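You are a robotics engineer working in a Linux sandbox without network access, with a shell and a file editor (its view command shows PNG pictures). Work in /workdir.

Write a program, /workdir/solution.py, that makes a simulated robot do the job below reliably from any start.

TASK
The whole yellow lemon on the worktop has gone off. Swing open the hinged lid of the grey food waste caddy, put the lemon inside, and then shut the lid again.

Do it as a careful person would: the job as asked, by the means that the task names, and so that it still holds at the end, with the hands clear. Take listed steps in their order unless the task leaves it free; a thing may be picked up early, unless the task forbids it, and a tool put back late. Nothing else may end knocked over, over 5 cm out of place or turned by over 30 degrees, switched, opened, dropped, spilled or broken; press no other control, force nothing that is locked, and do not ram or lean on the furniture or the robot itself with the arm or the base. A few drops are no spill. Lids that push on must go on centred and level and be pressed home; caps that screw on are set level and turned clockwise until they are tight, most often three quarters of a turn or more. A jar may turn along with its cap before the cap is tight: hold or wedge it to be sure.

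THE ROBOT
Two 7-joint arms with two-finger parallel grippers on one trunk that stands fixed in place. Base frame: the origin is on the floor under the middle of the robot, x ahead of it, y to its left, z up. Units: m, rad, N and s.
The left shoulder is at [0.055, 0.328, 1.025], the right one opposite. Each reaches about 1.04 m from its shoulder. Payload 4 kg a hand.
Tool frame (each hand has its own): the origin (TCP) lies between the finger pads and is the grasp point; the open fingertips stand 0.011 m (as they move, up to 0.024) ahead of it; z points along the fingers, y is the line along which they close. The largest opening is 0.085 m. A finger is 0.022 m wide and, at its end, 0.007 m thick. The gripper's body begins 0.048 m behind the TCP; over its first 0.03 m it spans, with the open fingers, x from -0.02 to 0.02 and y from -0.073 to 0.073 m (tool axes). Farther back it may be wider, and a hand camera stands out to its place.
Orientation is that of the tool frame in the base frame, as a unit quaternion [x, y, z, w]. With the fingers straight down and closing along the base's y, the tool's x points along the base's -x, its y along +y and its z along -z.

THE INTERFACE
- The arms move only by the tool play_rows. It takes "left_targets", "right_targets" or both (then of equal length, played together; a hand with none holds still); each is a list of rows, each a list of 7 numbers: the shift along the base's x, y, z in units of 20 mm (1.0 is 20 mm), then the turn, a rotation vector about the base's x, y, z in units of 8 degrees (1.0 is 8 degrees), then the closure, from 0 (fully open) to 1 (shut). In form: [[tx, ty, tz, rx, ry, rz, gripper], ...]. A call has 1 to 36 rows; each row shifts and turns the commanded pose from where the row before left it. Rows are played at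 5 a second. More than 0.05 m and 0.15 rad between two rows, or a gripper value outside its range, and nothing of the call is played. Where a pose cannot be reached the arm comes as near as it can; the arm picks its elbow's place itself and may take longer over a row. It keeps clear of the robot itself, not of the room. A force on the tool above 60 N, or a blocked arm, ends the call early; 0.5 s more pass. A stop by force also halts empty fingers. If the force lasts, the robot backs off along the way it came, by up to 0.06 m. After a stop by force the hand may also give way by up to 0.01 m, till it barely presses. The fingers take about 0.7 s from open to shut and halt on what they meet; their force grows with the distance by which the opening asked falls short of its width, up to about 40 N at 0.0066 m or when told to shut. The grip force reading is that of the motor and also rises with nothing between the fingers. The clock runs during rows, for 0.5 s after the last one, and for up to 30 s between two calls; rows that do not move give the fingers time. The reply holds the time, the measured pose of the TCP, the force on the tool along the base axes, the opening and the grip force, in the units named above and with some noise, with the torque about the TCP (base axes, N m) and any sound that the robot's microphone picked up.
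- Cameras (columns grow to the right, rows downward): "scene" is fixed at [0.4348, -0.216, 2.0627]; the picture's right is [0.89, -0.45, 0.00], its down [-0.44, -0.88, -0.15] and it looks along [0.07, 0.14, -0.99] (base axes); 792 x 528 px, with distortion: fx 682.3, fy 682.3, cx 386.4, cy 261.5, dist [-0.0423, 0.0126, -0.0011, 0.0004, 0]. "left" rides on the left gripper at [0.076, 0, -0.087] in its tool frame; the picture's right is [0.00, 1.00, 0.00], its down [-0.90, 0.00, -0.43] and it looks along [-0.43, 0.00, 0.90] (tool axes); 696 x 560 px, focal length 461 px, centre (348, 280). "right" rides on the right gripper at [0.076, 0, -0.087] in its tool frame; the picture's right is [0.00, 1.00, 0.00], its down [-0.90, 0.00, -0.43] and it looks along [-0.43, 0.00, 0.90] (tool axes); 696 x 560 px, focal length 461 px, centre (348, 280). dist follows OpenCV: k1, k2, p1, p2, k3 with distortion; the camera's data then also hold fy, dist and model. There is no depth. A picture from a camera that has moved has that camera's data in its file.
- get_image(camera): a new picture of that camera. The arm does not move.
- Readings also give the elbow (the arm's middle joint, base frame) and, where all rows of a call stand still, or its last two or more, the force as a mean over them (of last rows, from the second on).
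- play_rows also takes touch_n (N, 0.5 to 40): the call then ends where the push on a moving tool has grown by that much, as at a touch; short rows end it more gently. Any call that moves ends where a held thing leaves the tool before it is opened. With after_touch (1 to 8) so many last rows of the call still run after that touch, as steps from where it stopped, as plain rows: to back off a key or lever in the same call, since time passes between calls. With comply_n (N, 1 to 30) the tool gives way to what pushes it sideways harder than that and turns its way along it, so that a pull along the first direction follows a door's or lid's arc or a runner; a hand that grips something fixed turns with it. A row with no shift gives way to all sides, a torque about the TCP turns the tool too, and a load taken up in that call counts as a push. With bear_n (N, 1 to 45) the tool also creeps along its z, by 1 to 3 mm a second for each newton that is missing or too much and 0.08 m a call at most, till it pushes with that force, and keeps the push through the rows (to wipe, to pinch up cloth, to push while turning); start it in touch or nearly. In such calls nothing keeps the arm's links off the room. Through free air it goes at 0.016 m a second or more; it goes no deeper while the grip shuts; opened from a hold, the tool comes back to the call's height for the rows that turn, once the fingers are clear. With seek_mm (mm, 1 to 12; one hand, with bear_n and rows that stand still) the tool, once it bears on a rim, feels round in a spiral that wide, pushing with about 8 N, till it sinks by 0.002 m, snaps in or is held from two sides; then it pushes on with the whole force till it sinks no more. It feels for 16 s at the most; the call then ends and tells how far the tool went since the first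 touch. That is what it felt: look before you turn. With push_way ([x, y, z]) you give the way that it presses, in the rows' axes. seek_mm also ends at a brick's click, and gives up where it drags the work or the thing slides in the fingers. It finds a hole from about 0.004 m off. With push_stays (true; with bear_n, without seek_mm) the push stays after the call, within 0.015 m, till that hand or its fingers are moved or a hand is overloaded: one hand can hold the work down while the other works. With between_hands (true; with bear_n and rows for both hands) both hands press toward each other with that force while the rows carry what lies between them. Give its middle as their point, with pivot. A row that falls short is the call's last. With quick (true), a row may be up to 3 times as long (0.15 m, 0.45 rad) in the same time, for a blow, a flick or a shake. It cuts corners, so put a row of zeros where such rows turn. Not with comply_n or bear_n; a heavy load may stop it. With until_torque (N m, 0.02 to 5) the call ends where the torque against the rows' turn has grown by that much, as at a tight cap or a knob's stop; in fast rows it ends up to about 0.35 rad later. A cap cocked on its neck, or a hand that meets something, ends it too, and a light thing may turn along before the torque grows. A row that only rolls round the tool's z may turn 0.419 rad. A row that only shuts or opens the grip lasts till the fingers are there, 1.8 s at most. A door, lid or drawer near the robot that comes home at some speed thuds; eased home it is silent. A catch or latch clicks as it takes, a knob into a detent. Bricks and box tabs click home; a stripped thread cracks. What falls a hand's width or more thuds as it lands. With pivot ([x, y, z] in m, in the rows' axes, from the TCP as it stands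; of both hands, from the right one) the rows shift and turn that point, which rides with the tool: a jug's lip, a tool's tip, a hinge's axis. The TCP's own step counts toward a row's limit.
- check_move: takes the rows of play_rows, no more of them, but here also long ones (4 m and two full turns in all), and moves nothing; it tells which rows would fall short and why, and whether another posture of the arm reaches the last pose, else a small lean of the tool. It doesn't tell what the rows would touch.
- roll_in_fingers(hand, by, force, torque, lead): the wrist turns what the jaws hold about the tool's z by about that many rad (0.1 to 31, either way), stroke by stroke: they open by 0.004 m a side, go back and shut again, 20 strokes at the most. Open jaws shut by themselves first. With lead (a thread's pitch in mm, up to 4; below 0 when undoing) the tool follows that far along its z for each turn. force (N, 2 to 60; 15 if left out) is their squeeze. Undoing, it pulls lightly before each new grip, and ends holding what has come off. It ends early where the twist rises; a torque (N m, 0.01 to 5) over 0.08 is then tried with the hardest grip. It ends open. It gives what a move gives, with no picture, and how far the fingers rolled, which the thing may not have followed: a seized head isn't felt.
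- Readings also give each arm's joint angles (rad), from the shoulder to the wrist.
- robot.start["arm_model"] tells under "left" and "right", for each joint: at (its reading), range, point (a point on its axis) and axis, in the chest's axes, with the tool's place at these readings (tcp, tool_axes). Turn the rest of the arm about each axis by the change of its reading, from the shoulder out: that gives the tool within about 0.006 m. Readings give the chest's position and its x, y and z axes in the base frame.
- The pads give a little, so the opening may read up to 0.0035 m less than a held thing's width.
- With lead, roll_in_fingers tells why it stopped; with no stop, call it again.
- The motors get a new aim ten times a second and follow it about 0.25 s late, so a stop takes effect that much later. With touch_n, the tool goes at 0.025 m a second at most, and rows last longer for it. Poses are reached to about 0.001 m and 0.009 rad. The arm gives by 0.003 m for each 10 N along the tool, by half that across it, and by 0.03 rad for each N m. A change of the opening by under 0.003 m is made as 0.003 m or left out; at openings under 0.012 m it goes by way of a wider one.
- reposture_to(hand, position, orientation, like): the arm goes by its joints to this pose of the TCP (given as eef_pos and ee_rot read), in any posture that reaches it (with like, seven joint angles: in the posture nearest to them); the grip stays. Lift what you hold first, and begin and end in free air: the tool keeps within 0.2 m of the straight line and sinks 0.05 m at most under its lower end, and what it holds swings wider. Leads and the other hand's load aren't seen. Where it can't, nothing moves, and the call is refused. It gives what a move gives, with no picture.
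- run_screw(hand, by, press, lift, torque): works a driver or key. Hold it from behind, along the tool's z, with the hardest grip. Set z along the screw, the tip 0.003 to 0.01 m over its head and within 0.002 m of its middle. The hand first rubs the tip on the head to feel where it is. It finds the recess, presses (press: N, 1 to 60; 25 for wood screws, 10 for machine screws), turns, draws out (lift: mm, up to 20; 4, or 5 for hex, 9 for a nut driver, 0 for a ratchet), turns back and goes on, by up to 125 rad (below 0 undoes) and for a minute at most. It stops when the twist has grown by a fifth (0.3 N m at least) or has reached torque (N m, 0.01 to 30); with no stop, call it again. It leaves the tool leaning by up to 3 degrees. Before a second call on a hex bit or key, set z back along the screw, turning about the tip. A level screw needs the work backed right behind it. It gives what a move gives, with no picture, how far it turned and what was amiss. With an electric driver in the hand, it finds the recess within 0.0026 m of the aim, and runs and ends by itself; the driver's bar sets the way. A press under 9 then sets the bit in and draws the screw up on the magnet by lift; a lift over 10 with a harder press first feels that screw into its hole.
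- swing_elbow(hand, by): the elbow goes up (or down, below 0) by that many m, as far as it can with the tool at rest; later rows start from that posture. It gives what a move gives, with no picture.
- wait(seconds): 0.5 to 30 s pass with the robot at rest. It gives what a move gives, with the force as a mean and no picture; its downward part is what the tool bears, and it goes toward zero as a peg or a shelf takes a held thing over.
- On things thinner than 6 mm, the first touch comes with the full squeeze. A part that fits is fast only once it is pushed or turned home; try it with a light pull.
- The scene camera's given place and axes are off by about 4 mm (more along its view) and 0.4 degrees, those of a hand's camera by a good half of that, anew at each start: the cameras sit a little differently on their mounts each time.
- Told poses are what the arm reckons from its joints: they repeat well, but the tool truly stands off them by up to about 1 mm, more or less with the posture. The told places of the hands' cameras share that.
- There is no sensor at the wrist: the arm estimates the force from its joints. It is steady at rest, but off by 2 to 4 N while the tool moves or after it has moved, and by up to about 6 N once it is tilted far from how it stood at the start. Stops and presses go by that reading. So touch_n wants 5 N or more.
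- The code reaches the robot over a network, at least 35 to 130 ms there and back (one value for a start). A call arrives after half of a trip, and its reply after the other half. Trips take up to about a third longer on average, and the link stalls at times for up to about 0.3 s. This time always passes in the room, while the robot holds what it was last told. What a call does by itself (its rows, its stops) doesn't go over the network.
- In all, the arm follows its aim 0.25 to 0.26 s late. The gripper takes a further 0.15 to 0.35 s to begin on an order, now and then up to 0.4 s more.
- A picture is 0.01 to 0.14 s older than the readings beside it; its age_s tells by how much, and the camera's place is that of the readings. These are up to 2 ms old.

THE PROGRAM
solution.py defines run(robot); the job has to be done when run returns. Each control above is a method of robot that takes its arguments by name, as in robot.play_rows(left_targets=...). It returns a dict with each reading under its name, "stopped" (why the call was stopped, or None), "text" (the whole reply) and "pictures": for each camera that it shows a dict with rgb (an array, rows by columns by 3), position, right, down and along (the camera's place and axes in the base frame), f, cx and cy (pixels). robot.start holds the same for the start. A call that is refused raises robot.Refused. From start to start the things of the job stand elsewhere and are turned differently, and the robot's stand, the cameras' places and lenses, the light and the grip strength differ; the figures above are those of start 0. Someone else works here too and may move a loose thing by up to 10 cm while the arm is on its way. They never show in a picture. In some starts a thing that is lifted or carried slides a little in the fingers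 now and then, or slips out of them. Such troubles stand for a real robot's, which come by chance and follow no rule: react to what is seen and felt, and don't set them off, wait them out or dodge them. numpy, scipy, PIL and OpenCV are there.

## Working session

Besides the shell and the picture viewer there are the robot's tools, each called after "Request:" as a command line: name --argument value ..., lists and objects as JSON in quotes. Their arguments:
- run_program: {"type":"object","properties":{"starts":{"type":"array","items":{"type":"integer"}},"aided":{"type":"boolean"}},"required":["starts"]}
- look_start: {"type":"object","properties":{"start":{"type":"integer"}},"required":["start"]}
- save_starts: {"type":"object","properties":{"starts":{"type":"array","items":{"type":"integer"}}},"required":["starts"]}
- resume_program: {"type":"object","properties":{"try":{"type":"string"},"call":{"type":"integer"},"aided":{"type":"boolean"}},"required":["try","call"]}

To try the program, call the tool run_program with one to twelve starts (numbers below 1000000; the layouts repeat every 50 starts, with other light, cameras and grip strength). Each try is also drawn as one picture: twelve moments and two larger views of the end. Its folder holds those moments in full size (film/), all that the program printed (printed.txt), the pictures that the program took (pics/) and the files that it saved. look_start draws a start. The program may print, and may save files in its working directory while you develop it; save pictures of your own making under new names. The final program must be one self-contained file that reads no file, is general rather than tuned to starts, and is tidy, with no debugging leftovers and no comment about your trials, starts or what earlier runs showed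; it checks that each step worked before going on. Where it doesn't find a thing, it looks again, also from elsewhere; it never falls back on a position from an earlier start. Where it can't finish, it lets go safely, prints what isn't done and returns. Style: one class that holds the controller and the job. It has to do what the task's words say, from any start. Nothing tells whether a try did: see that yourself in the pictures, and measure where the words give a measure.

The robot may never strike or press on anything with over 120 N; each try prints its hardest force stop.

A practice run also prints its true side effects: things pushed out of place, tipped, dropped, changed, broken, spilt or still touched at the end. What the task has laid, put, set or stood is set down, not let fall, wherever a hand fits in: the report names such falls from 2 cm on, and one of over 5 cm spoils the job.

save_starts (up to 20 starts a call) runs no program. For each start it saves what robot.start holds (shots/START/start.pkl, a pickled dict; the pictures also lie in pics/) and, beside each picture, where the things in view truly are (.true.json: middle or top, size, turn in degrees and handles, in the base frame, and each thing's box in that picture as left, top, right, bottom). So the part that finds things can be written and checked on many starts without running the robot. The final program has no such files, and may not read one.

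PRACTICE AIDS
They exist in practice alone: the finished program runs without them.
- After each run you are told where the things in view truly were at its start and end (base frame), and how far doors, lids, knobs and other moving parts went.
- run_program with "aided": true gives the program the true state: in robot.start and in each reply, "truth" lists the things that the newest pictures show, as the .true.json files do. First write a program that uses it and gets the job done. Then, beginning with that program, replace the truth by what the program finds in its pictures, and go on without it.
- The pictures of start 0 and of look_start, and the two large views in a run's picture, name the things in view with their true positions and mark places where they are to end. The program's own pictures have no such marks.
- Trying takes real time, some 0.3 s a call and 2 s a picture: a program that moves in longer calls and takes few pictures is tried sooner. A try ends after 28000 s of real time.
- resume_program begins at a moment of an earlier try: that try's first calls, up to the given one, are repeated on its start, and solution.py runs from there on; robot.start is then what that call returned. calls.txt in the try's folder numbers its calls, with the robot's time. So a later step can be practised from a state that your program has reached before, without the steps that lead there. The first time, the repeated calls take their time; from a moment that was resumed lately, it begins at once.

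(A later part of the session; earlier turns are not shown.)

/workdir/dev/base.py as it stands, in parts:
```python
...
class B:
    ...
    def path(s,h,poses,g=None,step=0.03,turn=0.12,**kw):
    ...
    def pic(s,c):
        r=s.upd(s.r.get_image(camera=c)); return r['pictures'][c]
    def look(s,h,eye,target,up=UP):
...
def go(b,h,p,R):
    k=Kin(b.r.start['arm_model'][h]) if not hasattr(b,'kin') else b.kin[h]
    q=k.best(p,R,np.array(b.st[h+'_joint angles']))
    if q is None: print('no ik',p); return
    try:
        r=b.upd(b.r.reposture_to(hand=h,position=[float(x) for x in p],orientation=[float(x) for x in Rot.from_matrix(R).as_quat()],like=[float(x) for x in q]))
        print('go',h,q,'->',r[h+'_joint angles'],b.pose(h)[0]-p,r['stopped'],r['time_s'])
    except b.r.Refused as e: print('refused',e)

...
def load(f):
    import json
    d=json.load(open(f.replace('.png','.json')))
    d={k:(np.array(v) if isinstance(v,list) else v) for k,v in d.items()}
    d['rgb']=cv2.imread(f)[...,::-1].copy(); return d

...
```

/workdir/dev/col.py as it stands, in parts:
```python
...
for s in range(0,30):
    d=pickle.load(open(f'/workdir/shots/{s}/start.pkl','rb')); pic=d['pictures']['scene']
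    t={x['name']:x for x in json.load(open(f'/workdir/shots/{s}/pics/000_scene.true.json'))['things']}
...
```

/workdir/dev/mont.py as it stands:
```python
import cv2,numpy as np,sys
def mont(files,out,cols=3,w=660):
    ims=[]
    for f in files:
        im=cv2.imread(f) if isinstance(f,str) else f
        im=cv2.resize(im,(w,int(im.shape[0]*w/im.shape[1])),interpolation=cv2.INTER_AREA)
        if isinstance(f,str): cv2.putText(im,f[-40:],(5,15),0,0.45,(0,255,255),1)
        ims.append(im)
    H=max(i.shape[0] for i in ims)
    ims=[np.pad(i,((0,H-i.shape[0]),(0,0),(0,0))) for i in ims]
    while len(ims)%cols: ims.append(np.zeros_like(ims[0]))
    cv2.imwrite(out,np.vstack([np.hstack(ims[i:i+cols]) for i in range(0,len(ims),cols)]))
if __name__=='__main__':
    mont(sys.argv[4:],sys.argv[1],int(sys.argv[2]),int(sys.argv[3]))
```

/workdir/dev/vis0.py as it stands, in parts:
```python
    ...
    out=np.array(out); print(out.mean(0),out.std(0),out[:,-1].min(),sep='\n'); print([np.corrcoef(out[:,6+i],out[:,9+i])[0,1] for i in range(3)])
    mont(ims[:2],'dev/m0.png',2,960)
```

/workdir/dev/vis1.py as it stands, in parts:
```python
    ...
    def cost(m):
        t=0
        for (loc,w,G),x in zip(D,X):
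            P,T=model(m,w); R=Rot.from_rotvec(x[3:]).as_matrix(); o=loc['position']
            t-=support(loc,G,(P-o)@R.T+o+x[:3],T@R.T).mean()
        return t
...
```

```bash
mkdir -p /workdir/dev && cd /workdir && cat > dev/geo.py <<'E'
import cv2
import numpy as np
from scipy.spatial.transform import Rotation

UP = np.array([0.0, 0.0, 1.0])
WORKTOP = 0.9
SIDE = {"left": 1, "right": -1}
UPPER_ARM, FOREARM, HAND = 0.4208, 0.3145, 0.3096
FULL_OPENING = 0.0853
HINGE = np.array([-0.096, 0.0, 0.189])
TAB = np.array([0.1955, 0.0, 0.004])
TAB_WIDTH = 0.07
OPEN = np.radians(108)

def unit(v):
    return v / np.linalg.norm(v, axis=-1, keepdims=True)

def turn(axis, angle):
    c, s = np.cos(angle), np.sin(angle)
    i, j = (axis + 1) % 3, (axis + 2) % 3
    R = np.zeros(np.shape(angle) + (3, 3))
    R[..., axis, axis] = 1
    R[..., i, i], R[..., i, j], R[..., j, i], R[..., j, j] = c, -s, s, c
    return R

def apply(R, v):
    return (R @ np.asarray(v)[..., None])[..., 0]

def beyond(a, b):
    return np.hypot(np.maximum(a, 0), np.maximum(b, 0)) + np.minimum(np.maximum(a, b), 0)

def outside(x, y, half_x, half_y, radius):
    return beyond(np.abs(x) - half_x + radius, np.abs(y) - half_y + radius) - radius

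def pad_tip(width):
    return np.sqrt(0.0575 ** 2 - (width / 2 - 0.0057) ** 2) - 0.033

def caddy_gap(points, lid):
    f, s, h = np.moveaxis(points, -1, 0)
    side = outside(f, s, 0.088, 0.101, 0.033) + 0.07 * np.clip(0.188 - h, 0, 0.188)
    wall = beyond(np.abs(side - 0.0035) - 0.0035, h - 0.188)
    bail = beyond(np.maximum(outside(f + 0.064, s, 0.068, 0.117, 0.01), -side), np.abs(h - 0.156) - 0.009)
    f, h = f - HINGE[0], h - HINGE[2]
    u, n = f * np.cos(lid) + h * np.sin(lid), h * np.cos(lid) - f * np.sin(lid)
    slab = beyond(outside(u - 0.097, s, 0.096, 0.109, 0.04), np.abs(n - 0.006) - 0.006)
    return np.minimum(np.minimum(wall, bail), slab)

def hand_balls(width, pads=True):
    y, tip = width / 2, pad_tip(width)
    half = [(0, y + 0.012, tip - 0.03, 0.011), (0, 0.046 + 0.4 * y, -0.038, 0.013), (0, 0.059, -0.062, 0.015), (0, 0.055, -0.084, 0.015),
            (0, 0.036, -0.056, 0.02), (0, 0.022, -0.08, 0.028), (0.06, 0.028, -0.154, 0.025)]
    if pads:
        half += [(x, y + 0.004, tip - 0.005, 0.007) for x in (-0.006, 0.006)]
    middle = [(0, 0, z, 0.041) for z in np.arange(-0.115, -0.28, -0.025)]
    middle += [(-0.042, 0, -0.1, 0.025), (0.082, 0, -0.098, 0.026), (0.06, 0, -0.154, 0.025)]
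    return np.vstack([half, np.array(half) * [1, -1, 1, 1], middle])

def shoulder(hand):
    return np.array([0.06, 0.33 * SIDE[hand], 1.025])

def joints_for(hand, p, R):
    wrist = p - HAND * R[..., 2] - shoulder(hand)
    span = np.linalg.norm(wrist, axis=-1)
    swing = np.arctan2(wrist[..., 1], wrist[..., 0])
    bend = np.arccos(np.clip((span ** 2 - UPPER_ARM ** 2 - FOREARM ** 2) / (2 * UPPER_ARM * FOREARM), -1, 1))
    lean = np.arccos(wrist[..., 2] / span) - np.arctan2(FOREARM * np.sin(bend), UPPER_ARM + FOREARM * np.cos(bend))
    M = turn(1, -lean - bend) @ turn(2, -swing) @ R * [-1, -1, 1]
    return np.stack([swing, lean, bend, np.arctan2(M[..., 1, 2], M[..., 0, 2]), np.arccos(np.clip(M[..., 2, 2], -1, 1)),
                     np.arctan2(M[..., 2, 1], -M[..., 2, 0])], -1)

def elbow_at(hand, q):
    return shoulder(hand) + UPPER_ARM * (turn(2, q[..., 0]) @ turn(1, q[..., 1]))[..., 2]

def pose_for(hand, q):
    fore = turn(2, q[..., 0]) @ turn(1, q[..., 1] + q[..., 2])
    R = fore @ turn(2, q[..., 3]) @ turn(1, q[..., 4]) @ turn(2, q[..., 5]) * [-1, -1, 1]
    return elbow_at(hand, q) + FOREARM * fore[..., 2] + HAND * R[..., 2], R

def minimise(cost, start, spread, rounds=12, count=200):
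    rng = np.random.default_rng(0)
    mean = best = np.array(start, float)
    cover = np.diag(np.square(spread))
    for _ in range(rounds):
        tries = np.vstack([best, mean, rng.multivariate_normal(mean, cover, count)])
        costs = cost(tries)
        elite = tries[np.argsort(costs)[:count // 8]]
        cover = 0.3 * cover + 0.7 * (elite - mean).T @ (elite - mean) / len(elite)
        mean, best = elite.mean(0), elite[0]
    return best, costs.min()

def penalty(slack):
    return (np.maximum(1 - slack, 0) ** 2 + 20 * np.maximum(-slack, 0)).sum(-1)

class World:
    def slack(self, hand, p, R, balls, lid, room):
        q = joints_for(hand, p, R)
        wrist = p - HAND * R[..., 2]
        arm = wrist[..., None, :] + np.linspace(0, 1, 8)[:, None] * (elbow_at(hand, q) - wrist)[..., None, :]
        points = np.concatenate([p[..., None, :] + balls[:, :3] @ np.swapaxes(R, -1, -2), arm], -2)
        radii = np.r_[balls[:, 3], np.full(8, 0.055)]
        room = np.r_[np.full(len(balls), room), np.full(8, max(room, 0.03))]
        gap = np.minimum(caddy_gap((points - self.origin) @ self.axes, np.asarray(lid)[..., None]), points[..., 2] - WORKTOP)
        gap = np.minimum(gap, self.front + 0.37 - points @ self.inward)
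        return np.stack([((gap - radii) / room).min(-1),
                         (0.732 - np.linalg.norm(wrist - shoulder(hand), axis=-1)) / 0.04,
                         (2.5 - q[..., 2]) / 0.3, (2.8 - np.abs(q[..., 3])) / 0.8, (2.02 - q[..., 4]) / 0.25,
                         (q[..., 4] - 0.15) / 0.35, (2.95 - np.abs(q[..., 5])) / 0.6], -1)
E
cat > dev/lay.py <<'E'
import json,sys; sys.path.insert(0,'/workdir/dev')
from geo import *
np.set_printoptions(precision=3,suppress=True,linewidth=170)
def layout(s,w=None):
    t={x['name']:x for x in json.load(open(f'/workdir/shots/{s}/pics/000_scene.true.json'))['things']}
    c=t['food waste caddy']; l=t['food waste caddy lid']; v=np.array(l['handles'][0])-l['pivot']
    w=w or World(); w.origin=np.array([*c['centre'][:2],0.9]); w.yaw=np.arctan2(v[1],v[0]); w.axes=turn(2,w.yaw)
    w.true_lemon=np.array(t['lemon']['centre']); k=np.array(t['lemon']['corners'])-w.true_lemon; a=k[np.linalg.norm(k,axis=1).argmax()]; w.true_axis=np.arctan2(a[1],a[0])
    w.inward=turn(2,-0.7 if s==7 else 0.)[:,0]; w.front=w.origin@w.inward-0.12
    return w
E
cat > dev/p1.py <<'E'
from lay import *
import time
TH=np.radians(np.arange(0,109,9)); 
def modes(bmax):
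    tip=pad_tip(.07); M=[]
    M.append(('low',0,np.array([-.0085,0,tip-.0025]),(-135,20),(-110,20)))
    M.append(('upp',0,np.array([.0085,0,tip-.0025]),(-200,-45),(-92,-45)))
    for b in (-bmax,-bmax/2,bmax/2,bmax):
        M.append(('side',b,np.array([-.009,0,tip-.004-.035*abs(np.sin(np.radians(b)))]),(-50,20),(-3,20)))
    return M
def poses(w,m,flip,al,th):
    L=w.axes@turn(1,-th); T=w.origin+w.axes@HINGE+L@TAB
    R=L@turn(1,-al)@turn(0,np.pi+np.radians(m[1]))
    return T-R@m[2],R*[flip,flip,1]
def plan(w,h,m,flip):
    al=np.radians(np.arange(m[3][0],m[3][1]+1,2.5))
    p,R=poses(w,m,flip,al[None,:],TH[:,None])
    sl=w.slack(h,p,R,hand_balls(.075,False)[1:7].tolist() and np.delete(hand_balls(.075,False),[0,7],0),TH[:,None],.01)
    c=penalty(sl); c[0,(al<np.radians(m[4][0]))|(al>np.radians(m[4][1]))]+=1e3
    q=joints_for(h,p,R); tot=c[0]; back=[]
    for k in range(1,len(TH)):
        e=tot[:,None]+((q[k][None]-q[k-1][:,None])**2).sum(-1)*1.0+2*(al[None]-al[:,None])**2; back.append(e.argmin(0)); tot=e.min(0)+c[k]
    i=[tot.argmin()]
    for b in back[::-1]: i.append(b[i[-1]])
    i=i[::-1]; s=sl[np.arange(len(TH)),i]
    return tot.min(),s.min(0),np.degrees(al[i])
if __name__=='__main__':
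  for s in range(30):
    w=layout(s); res=[(*plan(w,h,m,f),h,m[:2],f) for h in SIDE for m in modes(24) for f in(1,-1)]
    res.sort(key=lambda r:r[0]); r=res[0]
    z=[x for x in res if x[4][1]==0][0]; y=[x for x in res if abs(x[4][1])<=12][0]
    print(s,w.origin[:2],'%4.0f'%np.degrees(w.yaw),'%.2f'%r[0],r[3:],'min %.2f@%d'%(r[1].min(),r[1].argmin()),r[2][::4],'| b0 %.1f %.2f | b12 %.1f %.2f'%(z[0],z[1].min(),y[0],y[1].min()))
E
python3 dev/p1.py
```

```text
0 [ 0.577 -0.186]   28 0.53 ('right', ('side', -12.0), 1) min 0.99@0 [ 20.   0. -20. -50.] | b0 0.5 1.34 | b12 0.5 0.99
1 [ 0.71 -0.32]  -83 1.63 ('right', ('side', 12.0), 1) min 0.27@4 [20.  20.  17.5  7.5] | b0 153.4 -0.60 | b12 1.6 0.27
2 [0.649 0.058]  -93 0.36 ('left', ('side', 12.0), 1) min 0.99@0 [ 20.   5. -15. -35.] | b0 0.7 0.96 | b12 0.4 0.99
3 [ 0.604 -0.206] -155 0.89 ('right', ('upp', 0), -1) min 1.18@5 [ -45.   -85.  -125.  -162.5] | b0 0.9 1.18 | b12 0.9 1.18
4 [ 0.663 -0.243] -135 0.74 ('right', ('upp', 0), 1) min 1.27@3 [ -90.  -127.5 -157.5 -187.5] | b0 0.7 1.27 | b12 0.7 1.27
5 [ 0.583 -0.306]  -59 0.46 ('right', ('side', 12.0), -1) min 0.99@0 [ 20.   0. -20. -40.] | b0 1.5 0.22 | b12 0.5 0.99
6 [ 0.607 -0.362]  143 0.81 ('right', ('upp', 0), 1) min 0.92@2 [ -77.5 -117.5 -152.5 -182.5] | b0 0.8 0.92 | b12 0.8 0.92
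7 [ 0.424 -0.527]   54 13.41 ('right', ('side', -24), -1) min -0.11@0 [ -2.5 -35.  -45.  -50. ] | b0 43.5 -0.47 | b12 15.9 -0.40
8 [ 0.679 -0.261] -160 0.92 ('right', ('upp', 0), -1) min 1.16@5 [ -45.  -85. -125. -165.] | b0 0.9 1.16 | b12 0.9 1.16
9 [ 0.673 -0.41 ]  -83 0.62 ('right', ('side', 12.0), 1) min 0.55@4 [ 20.   10.   -7.5 -22.5] | b0 10.5 -0.16 | b12 0.6 0.55
10 [ 0.618 -0.091]  143 0.56 ('right', ('upp', 0), 1) min 1.14@4 [ -90.  -117.5 -147.5 -177.5] | b0 0.6 1.14 | b12 0.6 1.14
11 [ 0.569 -0.12 ] -139 0.89 ('right', ('upp', 0), -1) min 1.60@5 [ -45.   -85.  -125.  -162.5] | b0 0.9 1.60 | b12 0.9 1.60
12 [ 0.586 -0.249]  -62 0.57 ('right', ('side', 12.0), 1) min 0.66@4 [ 10. -10. -30. -50.] | b0 12.3 -0.28 | b12 0.6 0.66
13 [ 0.632 -0.196]   48 0.55 ('right', ('low', 0), 1) min 0.93@1 [ 20.   0. -30. -60.] | b0 0.5 0.93 | b12 0.5 0.93
14 [ 0.557 -0.276]  -91 8.86 ('right', ('upp', 0), 1) min -0.06@4 [ -45.   -82.5 -140.  -167.5] | b0 8.9 -0.06 | b12 8.9 -0.06
15 [ 0.555 -0.264]  -68 1.51 ('right', ('side', 12.0), 1) min 0.24@4 [ 10. -10. -30. -50.] | b0 39.5 -0.68 | b12 1.5 0.24
16 [ 0.654 -0.069]    9 2.15 ('right', ('side', 12.0), 1) min -0.01@1 [ 20.   5. -20. -50.] | b0 10.6 -0.37 | b12 2.2 -0.01
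17 [ 0.644 -0.15 ]  -12 0.66 ('right', ('side', 12.0), 1) min 0.99@0 [ 20.   0. -20. -50.] | b0 1.0 0.43 | b12 0.7 0.99
18 [ 0.609 -0.197]  -75 13.18 ('right', ('side', 24), 1) min -0.11@0 [ -2.5 -37.5 -42.5 -40. ] | b0 72.2 -0.49 | b12 15.2 -0.28
19 [ 0.58  -0.258]  -74 6.19 ('right', ('side', 12.0), 1) min -0.14@4 [ 20.   0. -15. -35.] | b0 67.8 -0.87 | b12 6.2 -0.14
20 [ 0.653 -0.122]  -49 0.37 ('right', ('side', 12.0), 1) min 0.99@0 [ 20.    2.5 -17.5 -37.5] | b0 3.9 0.03 | b12 0.4 0.99
21 [ 0.64  -0.154]  -42 0.43 ('right', ('side', 12.0), 1) min 0.99@0 [ 20.   0. -20. -40.] | b0 0.8 0.52 | b12 0.4 0.99
22 [0.606 0.013]  162 0.63 ('right', ('upp', 0), 1) min 1.56@3 [ -90. -120. -150. -180.] | b0 0.6 1.56 | b12 0.6 1.56
23 [ 0.71  -0.222] -155 0.94 ('right', ('upp', 0), -1) min 1.00@1 [ -47.5  -87.5 -127.5 -167.5] | b0 0.9 1.00 | b12 0.9 1.00
24 [ 0.662 -0.237] -129 0.69 ('right', ('upp', 0), 1) min 1.47@3 [ -90. -120. -150. -180.] | b0 0.7 1.47 | b12 0.7 1.47
25 [ 0.561 -0.266]   24 0.54 ('right', ('low', 0), 1) min 1.07@1 [  7.5 -12.5 -42.5 -75. ] | b0 0.5 1.07 | b12 0.5 1.07
26 [ 0.691 -0.221]    4 3.03 ('right', ('side', 12.0), 1) min -0.04@1 [ 20.   5. -20. -50.] | b0 6.4 -0.18 | b12 3.0 -0.04
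27 [ 0.648 -0.356]   83 5.43 ('right', ('side', -12.0), 1) min -0.08@4 [ 20.  10.   5. -10.] | b0 44.8 -0.27 | b12 5.4 -0.08
28 [ 0.666 -0.286]   26 0.66 ('right', ('side', -12.0), 1) min 0.99@0 [ 20.   0. -20. -50.] | b0 0.9 0.51 | b12 0.7 0.99
29 [ 0.665 -0.31 ]  158 0.89 ('right', ('upp', 0), 1) min 0.98@2 [ -70.  -110.  -150.  -187.5] | b0 0.9 0.98 | b12 0.9 0.98
```

```bash
cd /workdir && cat > dev/p2.py <<'E'
from p1 import *
class W2(World):
    def slack(s,hand,p,R,*a):
        sl=World.slack(s,hand,p,R,*a)
        q=joints_for(hand,p,R); wrist=p-HAND*R[...,2]; ax=unit(wrist-shoulder(hand)); f=unit(wrist-elbow_at(hand,q))
        par=(f*ax).sum(-1,keepdims=True)*ax; best=np.pi
        for psi in np.linspace(-1.2,1.2,9):
            g=par+(f-par)*np.cos(psi)+np.cross(ax,f)*np.sin(psi); best=np.minimum(best,np.arccos(np.clip((g*R[...,2]).sum(-1),-1,1)))
        sl[...,4]=(2.02-best)/.25
        return sl
import p1
def modes(bs):
    tip=pad_tip(.07); M=[]
    M.append(('low',0,np.array([-.0085,0,tip-.0025]),(-135,20),(-110,20)))
    M.append(('upp',0,np.array([.0085,0,tip-.0025]),(-200,-45),(-92,-45)))
    for b in bs:
        M.append(('side',b,np.array([-.009,0,tip-.004-.035*abs(np.sin(np.radians(b)))]),(-50,20),(-3,20)))
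    return M
for s in range(30):
    w=layout(s,W2()); res=[(*plan(w,h,m,f),h,m[:2],f) for h in SIDE for m in modes((-17,-12,-6,6,12,17)) for f in(1,-1)]
    res.sort(key=lambda r:r[0]); r=res[0]
    z=[x for x in res if x[4][1]==0][0]
    print(s,w.origin[:2],'%4.0f'%np.degrees(w.yaw),'%.2f'%r[0],r[3:],'min %.2f@%d'%(r[1].min(),r[1].argmin()),r[2][::4],'| b0 %.1f %.2f@%d'%(z[0],z[1].min(),z[1].argmin()),z[3:],z[2][::4])
E
python3 dev/p2.py
```

```text
0 [ 0.577 -0.186]   28 0.53 ('right', ('side', -12), 1) min 0.99@0 [ 20.   0. -20. -50.] | b0 0.5 1.34@1 ('right', ('low', 0), 1) [ 15.   -7.5 -37.5 -67.5]
1 [ 0.71 -0.32]  -83 0.37 ('right', ('side', 12), -1) min 0.95@1 [20. 20. 20. 10.] | b0 153.4 -0.60@1 ('right', ('low', 0), 1) [20. 20. 20. 20.]
2 [0.649 0.058]  -93 0.36 ('left', ('side', 12), 1) min 0.99@0 [ 20.   5. -15. -35.] | b0 0.7 0.96@1 ('right', ('upp', 0), 1) [ -90. -120. -160. -190.]
3 [ 0.604 -0.206] -155 0.89 ('right', ('upp', 0), -1) min 1.18@5 [ -45.   -85.  -125.  -162.5] | b0 0.9 1.18@5 ('right', ('upp', 0), -1) [ -45.   -85.  -125.  -162.5]
4 [ 0.663 -0.243] -135 0.74 ('right', ('upp', 0), 1) min 1.27@3 [ -90.  -127.5 -157.5 -187.5] | b0 0.7 1.27@3 ('right', ('upp', 0), 1) [ -90.  -127.5 -157.5 -187.5]
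5 [ 0.583 -0.306]  -59 0.32 ('right', ('side', -12), 1) min 0.99@0 [ 20.  10.   0. -10.] | b0 0.4 1.51@6 ('right', ('low', 0), -1) [ 20.    2.5 -17.5 -37.5]
6 [ 0.607 -0.362]  143 0.81 ('right', ('upp', 0), 1) min 0.92@2 [ -77.5 -117.5 -152.5 -182.5] | b0 0.8 0.92@2 ('right', ('upp', 0), 1) [ -77.5 -117.5 -152.5 -182.5]
7 [ 0.424 -0.527]   54 0.36 ('right', ('side', 6), 1) min 0.95@4 [20. 10.  5.  5.] | b0 0.4 1.01@4 ('right', ('low', 0), 1) [ 20.  10.   0. -10.]
8 [ 0.679 -0.261] -160 0.92 ('right', ('upp', 0), -1) min 1.16@5 [ -45.  -85. -125. -165.] | b0 0.9 1.16@5 ('right', ('upp', 0), -1) [ -45.  -85. -125. -165.]
9 [ 0.673 -0.41 ]  -83 0.31 ('right', ('side', 6), 1) min 0.99@1 [20.  12.5  2.5 -7.5] | b0 2.1 0.24@1 ('right', ('low', 0), 1) [20. 20. 15.  5.]
10 [ 0.618 -0.091]  143 0.56 ('right', ('upp', 0), 1) min 1.72@1 [ -90.  -117.5 -147.5 -177.5] | b0 0.6 1.72@1 ('right', ('upp', 0), 1) [ -90.  -117.5 -147.5 -177.5]
11 [ 0.569 -0.12 ] -139 0.89 ('right', ('upp', 0), -1) min 1.60@5 [ -45.   -85.  -125.  -162.5] | b0 0.9 1.60@5 ('right', ('upp', 0), -1) [ -45.   -85.  -125.  -162.5]
12 [ 0.586 -0.249]  -62 0.30 ('right', ('side', -12), -1) min 0.91@1 [20.  12.5  2.5 -7.5] | b0 0.3 1.57@3 ('right', ('low', 0), 1) [ 20.  10.   0. -10.]
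13 [ 0.632 -0.196]   48 0.55 ('right', ('low', 0), 1) min 0.93@1 [ 20.   0. -30. -60.] | b0 0.5 0.93@1 ('right', ('low', 0), 1) [ 20.   0. -30. -60.]
14 [ 0.557 -0.276]  -91 0.39 ('right', ('upp', 0), 1) min 0.94@1 [ -90.  -110.  -130.  -152.5] | b0 0.4 0.94@1 ('right', ('upp', 0), 1) [ -90.  -110.  -130.  -152.5]
15 [ 0.555 -0.264]  -68 0.30 ('right', ('side', -6), 1) min 1.07@4 [ 20.  10.   0. -10.] | b0 0.3 1.58@3 ('right', ('low', 0), 1) [ 20.  10.   0. -10.]
16 [ 0.654 -0.069]    9 2.15 ('right', ('side', 12), 1) min -0.01@1 [ 20.   5. -20. -50.] | b0 10.6 -0.37@1 ('right', ('low', 0), 1) [ 20.    2.5 -27.5 -60. ]
17 [ 0.644 -0.15 ]  -12 0.66 ('right', ('side', 12), 1) min 0.99@0 [ 20.   0. -20. -50.] | b0 1.0 0.43@1 ('right', ('low', 0), 1) [ 20.   0. -30. -60.]
18 [ 0.609 -0.197]  -75 0.38 ('right', ('side', 12), 1) min 0.99@0 [20.  10.   2.5 -2.5] | b0 1.4 0.62@1 ('right', ('low', 0), -1) [20. 20. 20. 20.]
19 [ 0.58  -0.258]  -74 0.34 ('right', ('low', 0), -1) min 1.01@4 [20.  10.   0.  -2.5] | b0 0.3 1.01@4 ('right', ('low', 0), -1) [20.  10.   0.  -2.5]
20 [ 0.653 -0.122]  -49 0.37 ('right', ('side', 12), 1) min 0.99@0 [ 20.    2.5 -17.5 -37.5] | b0 2.4 0.03@1 ('right', ('low', 0), 1) [20. 20. 10.  0.]
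21 [ 0.64  -0.154]  -42 0.40 ('right', ('side', 6), -1) min 1.09@1 [ 20.   0. -20. -40.] | b0 0.7 0.52@1 ('right', ('low', 0), 1) [ 20.    7.5 -12.5 -32.5]
22 [0.606 0.013]  162 0.63 ('right', ('upp', 0), 1) min 1.56@3 [ -90. -120. -150. -180.] | b0 0.6 1.56@3 ('right', ('upp', 0), 1) [ -90. -120. -150. -180.]
23 [ 0.71  -0.222] -155 0.94 ('right', ('upp', 0), -1) min 1.00@1 [ -47.5  -87.5 -127.5 -167.5] | b0 0.9 1.00@1 ('right', ('upp', 0), -1) [ -47.5  -87.5 -127.5 -167.5]
24 [ 0.662 -0.237] -129 0.69 ('right', ('upp', 0), 1) min 1.47@3 [ -90. -120. -150. -180.] | b0 0.7 1.47@3 ('right', ('upp', 0), 1) [ -90. -120. -150. -180.]
25 [ 0.561 -0.266]   24 0.54 ('right', ('low', 0), 1) min 1.07@1 [  7.5 -12.5 -42.5 -75. ] | b0 0.5 1.07@1 ('right', ('low', 0), 1) [  7.5 -12.5 -42.5 -75. ]
26 [ 0.691 -0.221]    4 3.03 ('right', ('side', 12), 1) min -0.04@1 [ 20.   5. -20. -50.] | b0 6.4 -0.18@1 ('right', ('low', 0), 1) [ 20.    2.5 -27.5 -57.5]
27 [ 0.648 -0.356]   83 0.36 ('right', ('side', -12), 1) min 0.99@0 [20.  10.   2.5 -2.5] | b0 2.8 0.44@1 ('right', ('low', 0), 1) [20. 20. 20. 20.]
28 [ 0.666 -0.286]   26 0.66 ('right', ('side', -12), 1) min 0.99@0 [ 20.   0. -20. -50.] | b0 0.9 0.51@1 ('right', ('low', 0), 1) [ 20.    0.  -30.  -62.5]
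29 [ 0.665 -0.31 ]  158 0.89 ('right', ('upp', 0), 1) min 0.98@2 [ -70.  -110.  -150.  -187.5] | b0 0.9 0.98@2 ('right', ('upp', 0), 1) [ -70.  -110.  -150.  -187.5]
```

```bash
cd /workdir && cat > dev/see.py <<'E'
from geo import *

def project(view, points):
    local = (points - view["position"]) @ np.column_stack([view["right"], view["down"], view["along"]])
    x, y = np.moveaxis(local[..., :2] / np.maximum(local[..., 2:], 0.01), -1, 0)
    if view.get("dist") is not None:
        k1, k2, p1, p2, k3 = view["dist"]
        r = np.minimum(x * x + y * y, 2.0)
        gain = 1 + r * (k1 + r * (k2 + r * k3))
        x, y = x * gain + 2 * p1 * x * y + p2 * (r + 2 * x * x), y * gain + p1 * (r + 2 * y * y) + 2 * p2 * x * y
    return np.stack([view["cx"] + view["f"] * x, view["cy"] + view.get("fy", view["f"]) * y], -1)

def sample(image, pixels):
    flat = pixels.reshape(-1, pixels.shape[-2], 2).astype(np.float32)
    return cv2.remap(image, flat, None, cv2.INTER_LINEAR).reshape(*pixels.shape[:-1], -1)

def gradients(view, blur):
    image = cv2.GaussianBlur(np.sqrt(view["rgb"].astype(np.float32) / 255), (0, 0), blur)
    return [cv2.Sobel(image, cv2.CV_32F, 1 - k, k) * blur / 8 for k in (0, 1)]

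def support(view, slopes, points, tangents):
    pixels = project(view, points)
    way = project(view, points + 0.001 * tangents) - pixels
    way /= np.linalg.norm(way, axis=-1, keepdims=True) + 1e-9
    gx, gy = (sample(slope, pixels) for slope in slopes)
    across = np.linalg.norm(gx * way[..., 1:] - gy * way[..., :1], axis=-1)
    along = np.linalg.norm(gx * way[..., :1] + gy * way[..., 1:], axis=-1)
    edge = np.maximum(across - along, 0)
    return edge / (edge + 0.03)

def ring(half_x, half_y, radius, height, count=56):
    angles = np.linspace(0, np.pi / 2, 12) + np.pi / 2 * np.arange(4)[:, None]
    corners = np.array([1 + 1j, -1 + 1j, -1 - 1j, 1 - 1j])[:, None]
    line = (corners.real * (half_x - radius) + 1j * corners.imag * (half_y - radius) + radius * np.exp(1j * angles)).ravel()
    line = np.r_[line, line[0]]
    return polyline(np.column_stack([line.real, line.imag, np.full(len(line), height)]), count)

def polyline(corners, count):
    corners = np.asarray(corners, float)
    run = np.r_[0, np.cumsum(np.linalg.norm(np.diff(corners, axis=0), axis=1))]
    marks = (np.arange(count) + 0.5) / count * run[-1]
    points = np.column_stack([np.interp(marks, run, c) for c in corners.T])
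    return points, unit(np.diff(corners, axis=0))[np.searchsorted(run, marks) - 1]

def contour(points, tangents, radius, eye, side=None):
    normal = unit(np.cross(tangents, eye - points))
    if side is None:
        side = np.sign((eye - points)[:, 2:])
    return points + radius * side * normal, tangents

D = dict(lr=0.0055, lx=0.096, ly=0.109, lc=0.04, lu=0.097, tr=0.003, tu=0.198, ts=0.035, tn=0.004, hf=-0.128, hs=0.113, hh=0.151, hr=0.003, hc=0.012,
         bx=0.095, by=0.108, bc=0.04, b0=0.178, b1=0.188, ix=0.088, iy=0.101, ic=0.033, fx=0.076, fy=0.089, fc=0.03, fh=0.002)

def caddy_edges(eye, lid, D=D):
    """Outline points and tangents, in the caddy's frame, that an eye at this place sees."""
    swing = turn(1, -lid)
    lid_eye = (eye - HINGE) @ swing
    r = D['lr']
    points, tangents = ring(D['lx'] - r, D['ly'] - r, D['lc'] - r, 0.006, 80)
    free = (points[:, 0] < 0) | (np.abs(points[:, 1]) > 0.037)
    slab = contour(points[free] + [D['lu'], 0, 0], tangents[free], r, lid_eye)
    r = D['tr']; u, s, n = D['tu'] - r, D['ts'] - r, D['tn']
    tab = contour(*polyline([(u - 0.001, -s, n), (u, -s, n), (u, s, n), (u - 0.001, s, n)], 24), r, lid_eye)
    parts = [(p @ swing.T + HINGE, t @ swing.T) for p, t in (slab, tab)]
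    f, s, h, c = D['hf'], D['hs'], D['hh'], D['hc']
    bail = polyline([(0, s, 0.16), (f + c, s, h), (f, s - c, h), (f, c - s, h), (f + c, -s, h), (0, -s, 0.16)], 20)
    parts += [contour(*bail, D['hr'], eye, side) for side in (1, -1)]
    parts += [ring(D['bx'], D['by'], D['bc'], D['b0'], 40), ring(D['fx'], D['fy'], D['fc'], D['fh'], 24)]
    if lid:
        parts += [ring(D['bx'], D['by'], D['bc'], D['b1'], 40), ring(D['ix'], D['iy'], D['ic'], D['b1'], 40)]
    kind = np.concatenate([np.full(len(p), k) for k, (p, _) in enumerate(parts)])
    points, tangents = map(np.vstack, zip(*parts))
    rays = points[:, None] + np.arange(0.008, 0.3, 0.002)[:, None] * unit(eye - points)[:, None]
    seen = (solid_gap(rays, lid).min(1) > -0.0015) | (kind == 1)
    return points[seen], tangents[seen], kind[seen]

def solid_gap(points, lid):
    f, s, h = np.moveaxis(points, -1, 0)
    side = outside(f, s, 0.088, 0.101, 0.033) + 0.07 * np.clip(0.188 - h, 0, 0.188)
    wall = beyond(np.abs(side - 0.002) - 0.004, h - 0.188)
    f, h = f - HINGE[0], h - HINGE[2]
    u, n = f * np.cos(lid) + h * np.sin(lid), h * np.cos(lid) - f * np.sin(lid)
    slab = beyond(outside(u - 0.097, s, 0.091, 0.104, 0.035), np.abs(n - 0.006) - 0.001) - 0.005
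    return np.minimum(wall, slab)

def frames(poses):
    """poses: x, y, z, yaw, tilt, tilt"""
    return poses[..., :3], turn(0, poses[..., 4]) @ turn(1, poses[..., 5]) @ turn(2, poses[..., 3])

def in_view(view, points):
    pixels = project(view, points)
    return ((pixels > 3) & (pixels < np.array(view["rgb"].shape[1::-1]) - 4)).all(-1)

def fit_caddy(view, pose, lid, spread, blurs, D=D):
    level = np.array([0.002, 0.006, 0.006])
    spread = np.array([spread, spread, 0.001, spread * 8, 0.003, 0.003])
    for blur in blurs:
        origin, axes = frames(pose)
        points, tangents, kind = caddy_edges((view["position"] - origin) @ axes, lid, D)
        keep = in_view(view, origin + points @ axes.T)
        if keep.sum() < 25:
            return pose, 0.0, None
        points, tangents, kind = points[keep], tangents[keep], kind[keep]
        slopes = view.setdefault("slopes", {}).get(blur) or view["slopes"].setdefault(blur, gradients(view, blur))
        def cost(poses):
            origin, axes = frames(poses)
            axes = np.swapaxes(axes, 1, 2)
            prior = (((poses[:, [2, 4, 5]] - [WORKTOP, 0, 0]) / level) ** 2).sum(1)
            return 0.003 * prior - support(view, slopes, origin[:, None] + points @ axes, tangents @ axes).mean(1)
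        pose, score = minimise(cost, pose, spread, 8, 96)
        spread = spread * 0.5
    origin, axes = frames(pose)
    g = support(view, slopes, origin + points @ axes.T, tangents @ axes.T)
    return pose, -score, (origin + points @ axes.T, kind, g)

def search_caddy(view):
    x, y, yaw = np.meshgrid(np.arange(0.25, 0.95, 0.0125), np.arange(-0.85, 0.7, 0.0125), np.arange(0, np.pi, np.pi / 18), indexing="ij")
    poses = np.column_stack([x.ravel(), y.ravel(), np.full(x.size, WORKTOP), yaw.ravel(), np.zeros((x.size, 2))])
    poses = poses[in_view(view, poses[:, :3] + 0.195 * UP)]
    slopes, fine = gradients(view, 3), gradients(view, 1.5)
    busy = np.sqrt(sum((s ** 2).sum(-1) for s in fine))
    busy = cv2.GaussianBlur(busy / (busy + 0.03), (0, 0), 3)
    points, tangents = ring(0.096, 0.109, 0.04, 0.195, 32)
    inner = np.vstack([points * [k, k, 1] for k in (0.75, 0.4)])[::2]
    scores = []
    for some in np.array_split(poses, len(poses) // 10000 + 1):
        origin, axes = frames(some)
        axes = np.swapaxes(axes, 1, 2)
        scores.append(support(view, slopes, origin[:, None] + points @ axes, tangents @ axes).mean(1) - sample(busy, project(view, origin[:, None] + inner @ axes)).mean((1, 2)))
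    scores = np.concatenate(scores)
    found = []
    for _ in range(3):
        found.append((poses[scores.argmax()], scores.max()))
        scores[np.linalg.norm(poses[:, :2] - found[-1][0][:2], axis=1) < 0.05] = -9
    return found

def draw(view, info, k=1):
    im = cv2.resize(view['rgb'][..., ::-1].copy(), None, fx=k, fy=k, interpolation=cv2.INTER_CUBIC)
    for u, kind, g in zip(project(view, info[0]) * k + (k - 1) / 2, info[1], info[2]):
        cv2.circle(im, (int(round(u[0])), int(round(u[1]))), 1, (0, 255, 0) if g > 0.3 else (0, 0, 255), -1)
    return im
E
cat > dev/v1.py <<'E'
from lay import *
from see import *
from mont import mont
import pickle,time
ims=[]
for s in range(30):
    w=layout(s); v=pickle.load(open(f'shots/{s}/start.pkl','rb'))['pictures']['scene']
    t=time.time(); found=search_caddy(v); t1=time.time()
    res=[fit_caddy(v,found[0][0]+[0,0,0,k*np.pi/2,0,0],0,0.008,(3,1.5,0.8)) for k in range(4)]
    res.sort(key=lambda r:-r[1]); p=res[0][0]
    print(s,[(round(f[1],2),round(np.linalg.norm(f[0][:2]-w.origin[:2]),3)) for f in found].__repr__().replace('np.float64',''),'err',(p[:3]-w.origin)*1000,'%.1f'%np.degrees((p[3]-w.yaw+np.pi)%(2*np.pi)-np.pi),np.array([r[1] for r in res]),'%.1f %.1f'%(t1-t,time.time()-t1))
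    im=draw(v,res[0][2],3); c=(project(v,w.origin+0.15*UP)*3).astype(int); im=np.pad(im,((330,330),(330,330),(0,0))); ims.append(im[c[1]:c[1]+660,c[0]:c[0]+660])
mont([ims[i] for i in (0,7,9,14,22,23)],'dev/m0.png',3,660)
E
python3 dev/v1.py
```

```text
0 [((0.61), (0.003)), ((0.16), (0.444)), ((0.14), (0.497))] err [-5.657 -2.284 -2.232] -0.2 [0.603 0.444 0.368 0.367] 0.8 0.3
1 [((0.62), (0.006)), ((0.18), (0.71)), ((0.13), (0.221))] err [-0.143 -2.955 -1.983] -0.1 [0.601 0.422 0.325 0.299] 1.1 0.3
2 [((0.63), (0.008)), ((0.2), (0.052)), ((0.18), (0.049))] err [ 1.438 -2.464 -1.026] 1.0 [0.591 0.541 0.379 0.329] 0.7 0.3
3 [((0.62), (0.007)), ((0.17), (0.045)), ((0.16), (0.55))] err [-0.809  0.076 -0.087] -0.5 [0.617 0.493 0.383 0.347] 0.8 0.3
4 [((0.6), (0.02)), ((0.24), (0.401)), ((0.23), (0.573))] err [  2.338 -16.709   0.145] -0.7 [0.513 0.453 0.299 0.281] 1.0 0.3
5 [((0.67), (0.008)), ((0.14), (0.318)), ((0.13), (0.058))] err [ 0.221 -7.213 -1.293] 0.3 [0.583 0.445 0.364 0.352] 0.8 0.3
6 [((0.59), (0.007)), ((0.17), (0.629)), ((0.14), (0.228))] err [-7.379  2.199 -1.758] 0.8 [0.629 0.453 0.358 0.343] 0.9 0.3
7 [((0.56), (0.016)), ((0.13), (0.056)), ((0.12), (0.052))] err [-4.571 -7.567 -0.954] 1.7 [0.581 0.52  0.394 0.356] 0.8 0.3
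8 [((0.63), (0.004)), ((0.17), (0.051)), ((0.16), (0.676))] err [ 3.132 -1.637 -1.216] -0.9 [0.61  0.478 0.401 0.373] 1.1 0.3
9 [((0.59), (0.011)), ((0.21), (0.061)), ((0.16), (0.053))] err [-11.754  -0.947  -0.678] -0.8 [0.564 0.468 0.316 0.313] 0.9 0.3
10 [((0.69), (0.007)), ((0.22), (0.661)), ((0.19), (0.382))] err [-3.105  1.041 -2.158] -0.6 [0.607 0.491 0.489 0.373] 0.8 0.3
11 [((0.56), (0.008)), ((0.18), (0.276)), ((0.13), (0.379))] err [-6.487  1.316 -2.652] 1.1 [0.559 0.423 0.414 0.363] 1.1 0.3
12 [((0.52), (0.002)), ((0.19), (0.055)), ((0.15), (0.405))] err [ 7.014  3.657 -1.708] 0.0 [0.538 0.414 0.38  0.265] 0.8 0.3
13 [((0.7), (0.008)), ((0.27), (0.607)), ((0.27), (0.415))] err [-7.482 -1.73  -0.558] 0.4 [0.669 0.572 0.432 0.374] 1.0 0.3
14 [((0.45), (0.006)), ((0.21), (0.348)), ((0.19), (0.579))] err [ 2.571  3.113 -0.754] 0.7 [0.57  0.432 0.375 0.301] 0.7 0.3
15 [((0.68), (0.005)), ((0.31), (0.398)), ((0.28), (0.574))] err [-2.663 -1.466 -1.242] 0.4 [0.608 0.5   0.352 0.351] 0.9 0.3
16 [((0.52), (0.007)), ((0.17), (0.047)), ((0.15), (0.298))] err [-10.218  -4.721  -1.782] -0.0 [0.499 0.434 0.332 0.326] 0.7 0.3
17 [((0.62), (0.006)), ((0.18), (0.053)), ((0.11), (0.056))] err [ 4.955  6.032 -0.356] 0.3 [0.64  0.468 0.458 0.386] 0.8 0.3
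18 [((0.71), (0.013)), ((0.3), (0.766)), ((0.24), (0.621))] err [-8.775  6.394 -1.426] 1.2 [0.693 0.518 0.496 0.438] 1.0 0.3
19 [((0.61), (0.007)), ((0.14), (0.222)), ((0.12), (0.046))] err [-2.655 -8.538 -0.961] 0.3 [0.571 0.457 0.395 0.338] 0.7 0.3
20 [((0.56), (0.004)), ((0.23), (0.646)), ((0.21), (0.572))] err [ 2.825  3.767 -2.807] -1.5 [0.578 0.43  0.404 0.402] 1.1 0.3
21 [((0.65), (0.009)), ((0.18), (0.682)), ((0.18), (0.495))] err [-7.279 -7.556 -1.676] -0.1 [0.605 0.478 0.4   0.317] 1.1 0.3
22 [((0.63), (0.007)), ((0.12), (0.215)), ((0.12), (0.045))] err [ 3.525  1.377 -0.684] 0.3 [0.606 0.452 0.385 0.353] 0.8 0.3
23 [((0.6), (0.01)), ((0.15), (0.251)), ((0.14), (0.276))] err [ 3.772  7.104 -1.086] 0.1 [0.528 0.448 0.352 0.316] 1.0 0.3
24 [((0.65), (0.001)), ((0.24), (0.283)), ((0.24), (0.688))] err [ 5.301  0.59  -2.341] 0.1 [0.544 0.429 0.396 0.374] 1.0 0.3
25 [((0.58), (0.014)), ((0.25), (0.511)), ((0.17), (0.472))] err [-7.285 -7.978 -1.411] 1.2 [0.557 0.444 0.367 0.345] 0.9 0.3
26 [((0.53), (0.009)), ((0.16), (0.31)), ((0.14), (0.35))] err [-2.822  1.359 -1.646] 0.2 [0.52  0.395 0.382 0.366] 0.8 0.3
27 [((0.66), (0.006)), ((0.27), (0.488)), ((0.25), (0.452))] err [-4.942  7.156 -1.646] -1.2 [0.633 0.542 0.362 0.343] 1.0 0.3
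28 [((0.61), (0.009)), ((0.31), (0.946)), ((0.3), (0.438))] err [ 7.307  1.298 -2.135] -0.1 [0.643 0.478 0.429 0.418] 1.1 0.3
29 [((0.56), (0.015)), ((0.16), (0.059)), ((0.14), (0.452))] err [-8.632 -6.611 -0.878] -0.6 [0.539 0.429 0.358 0.323] 0.9 0.3
```

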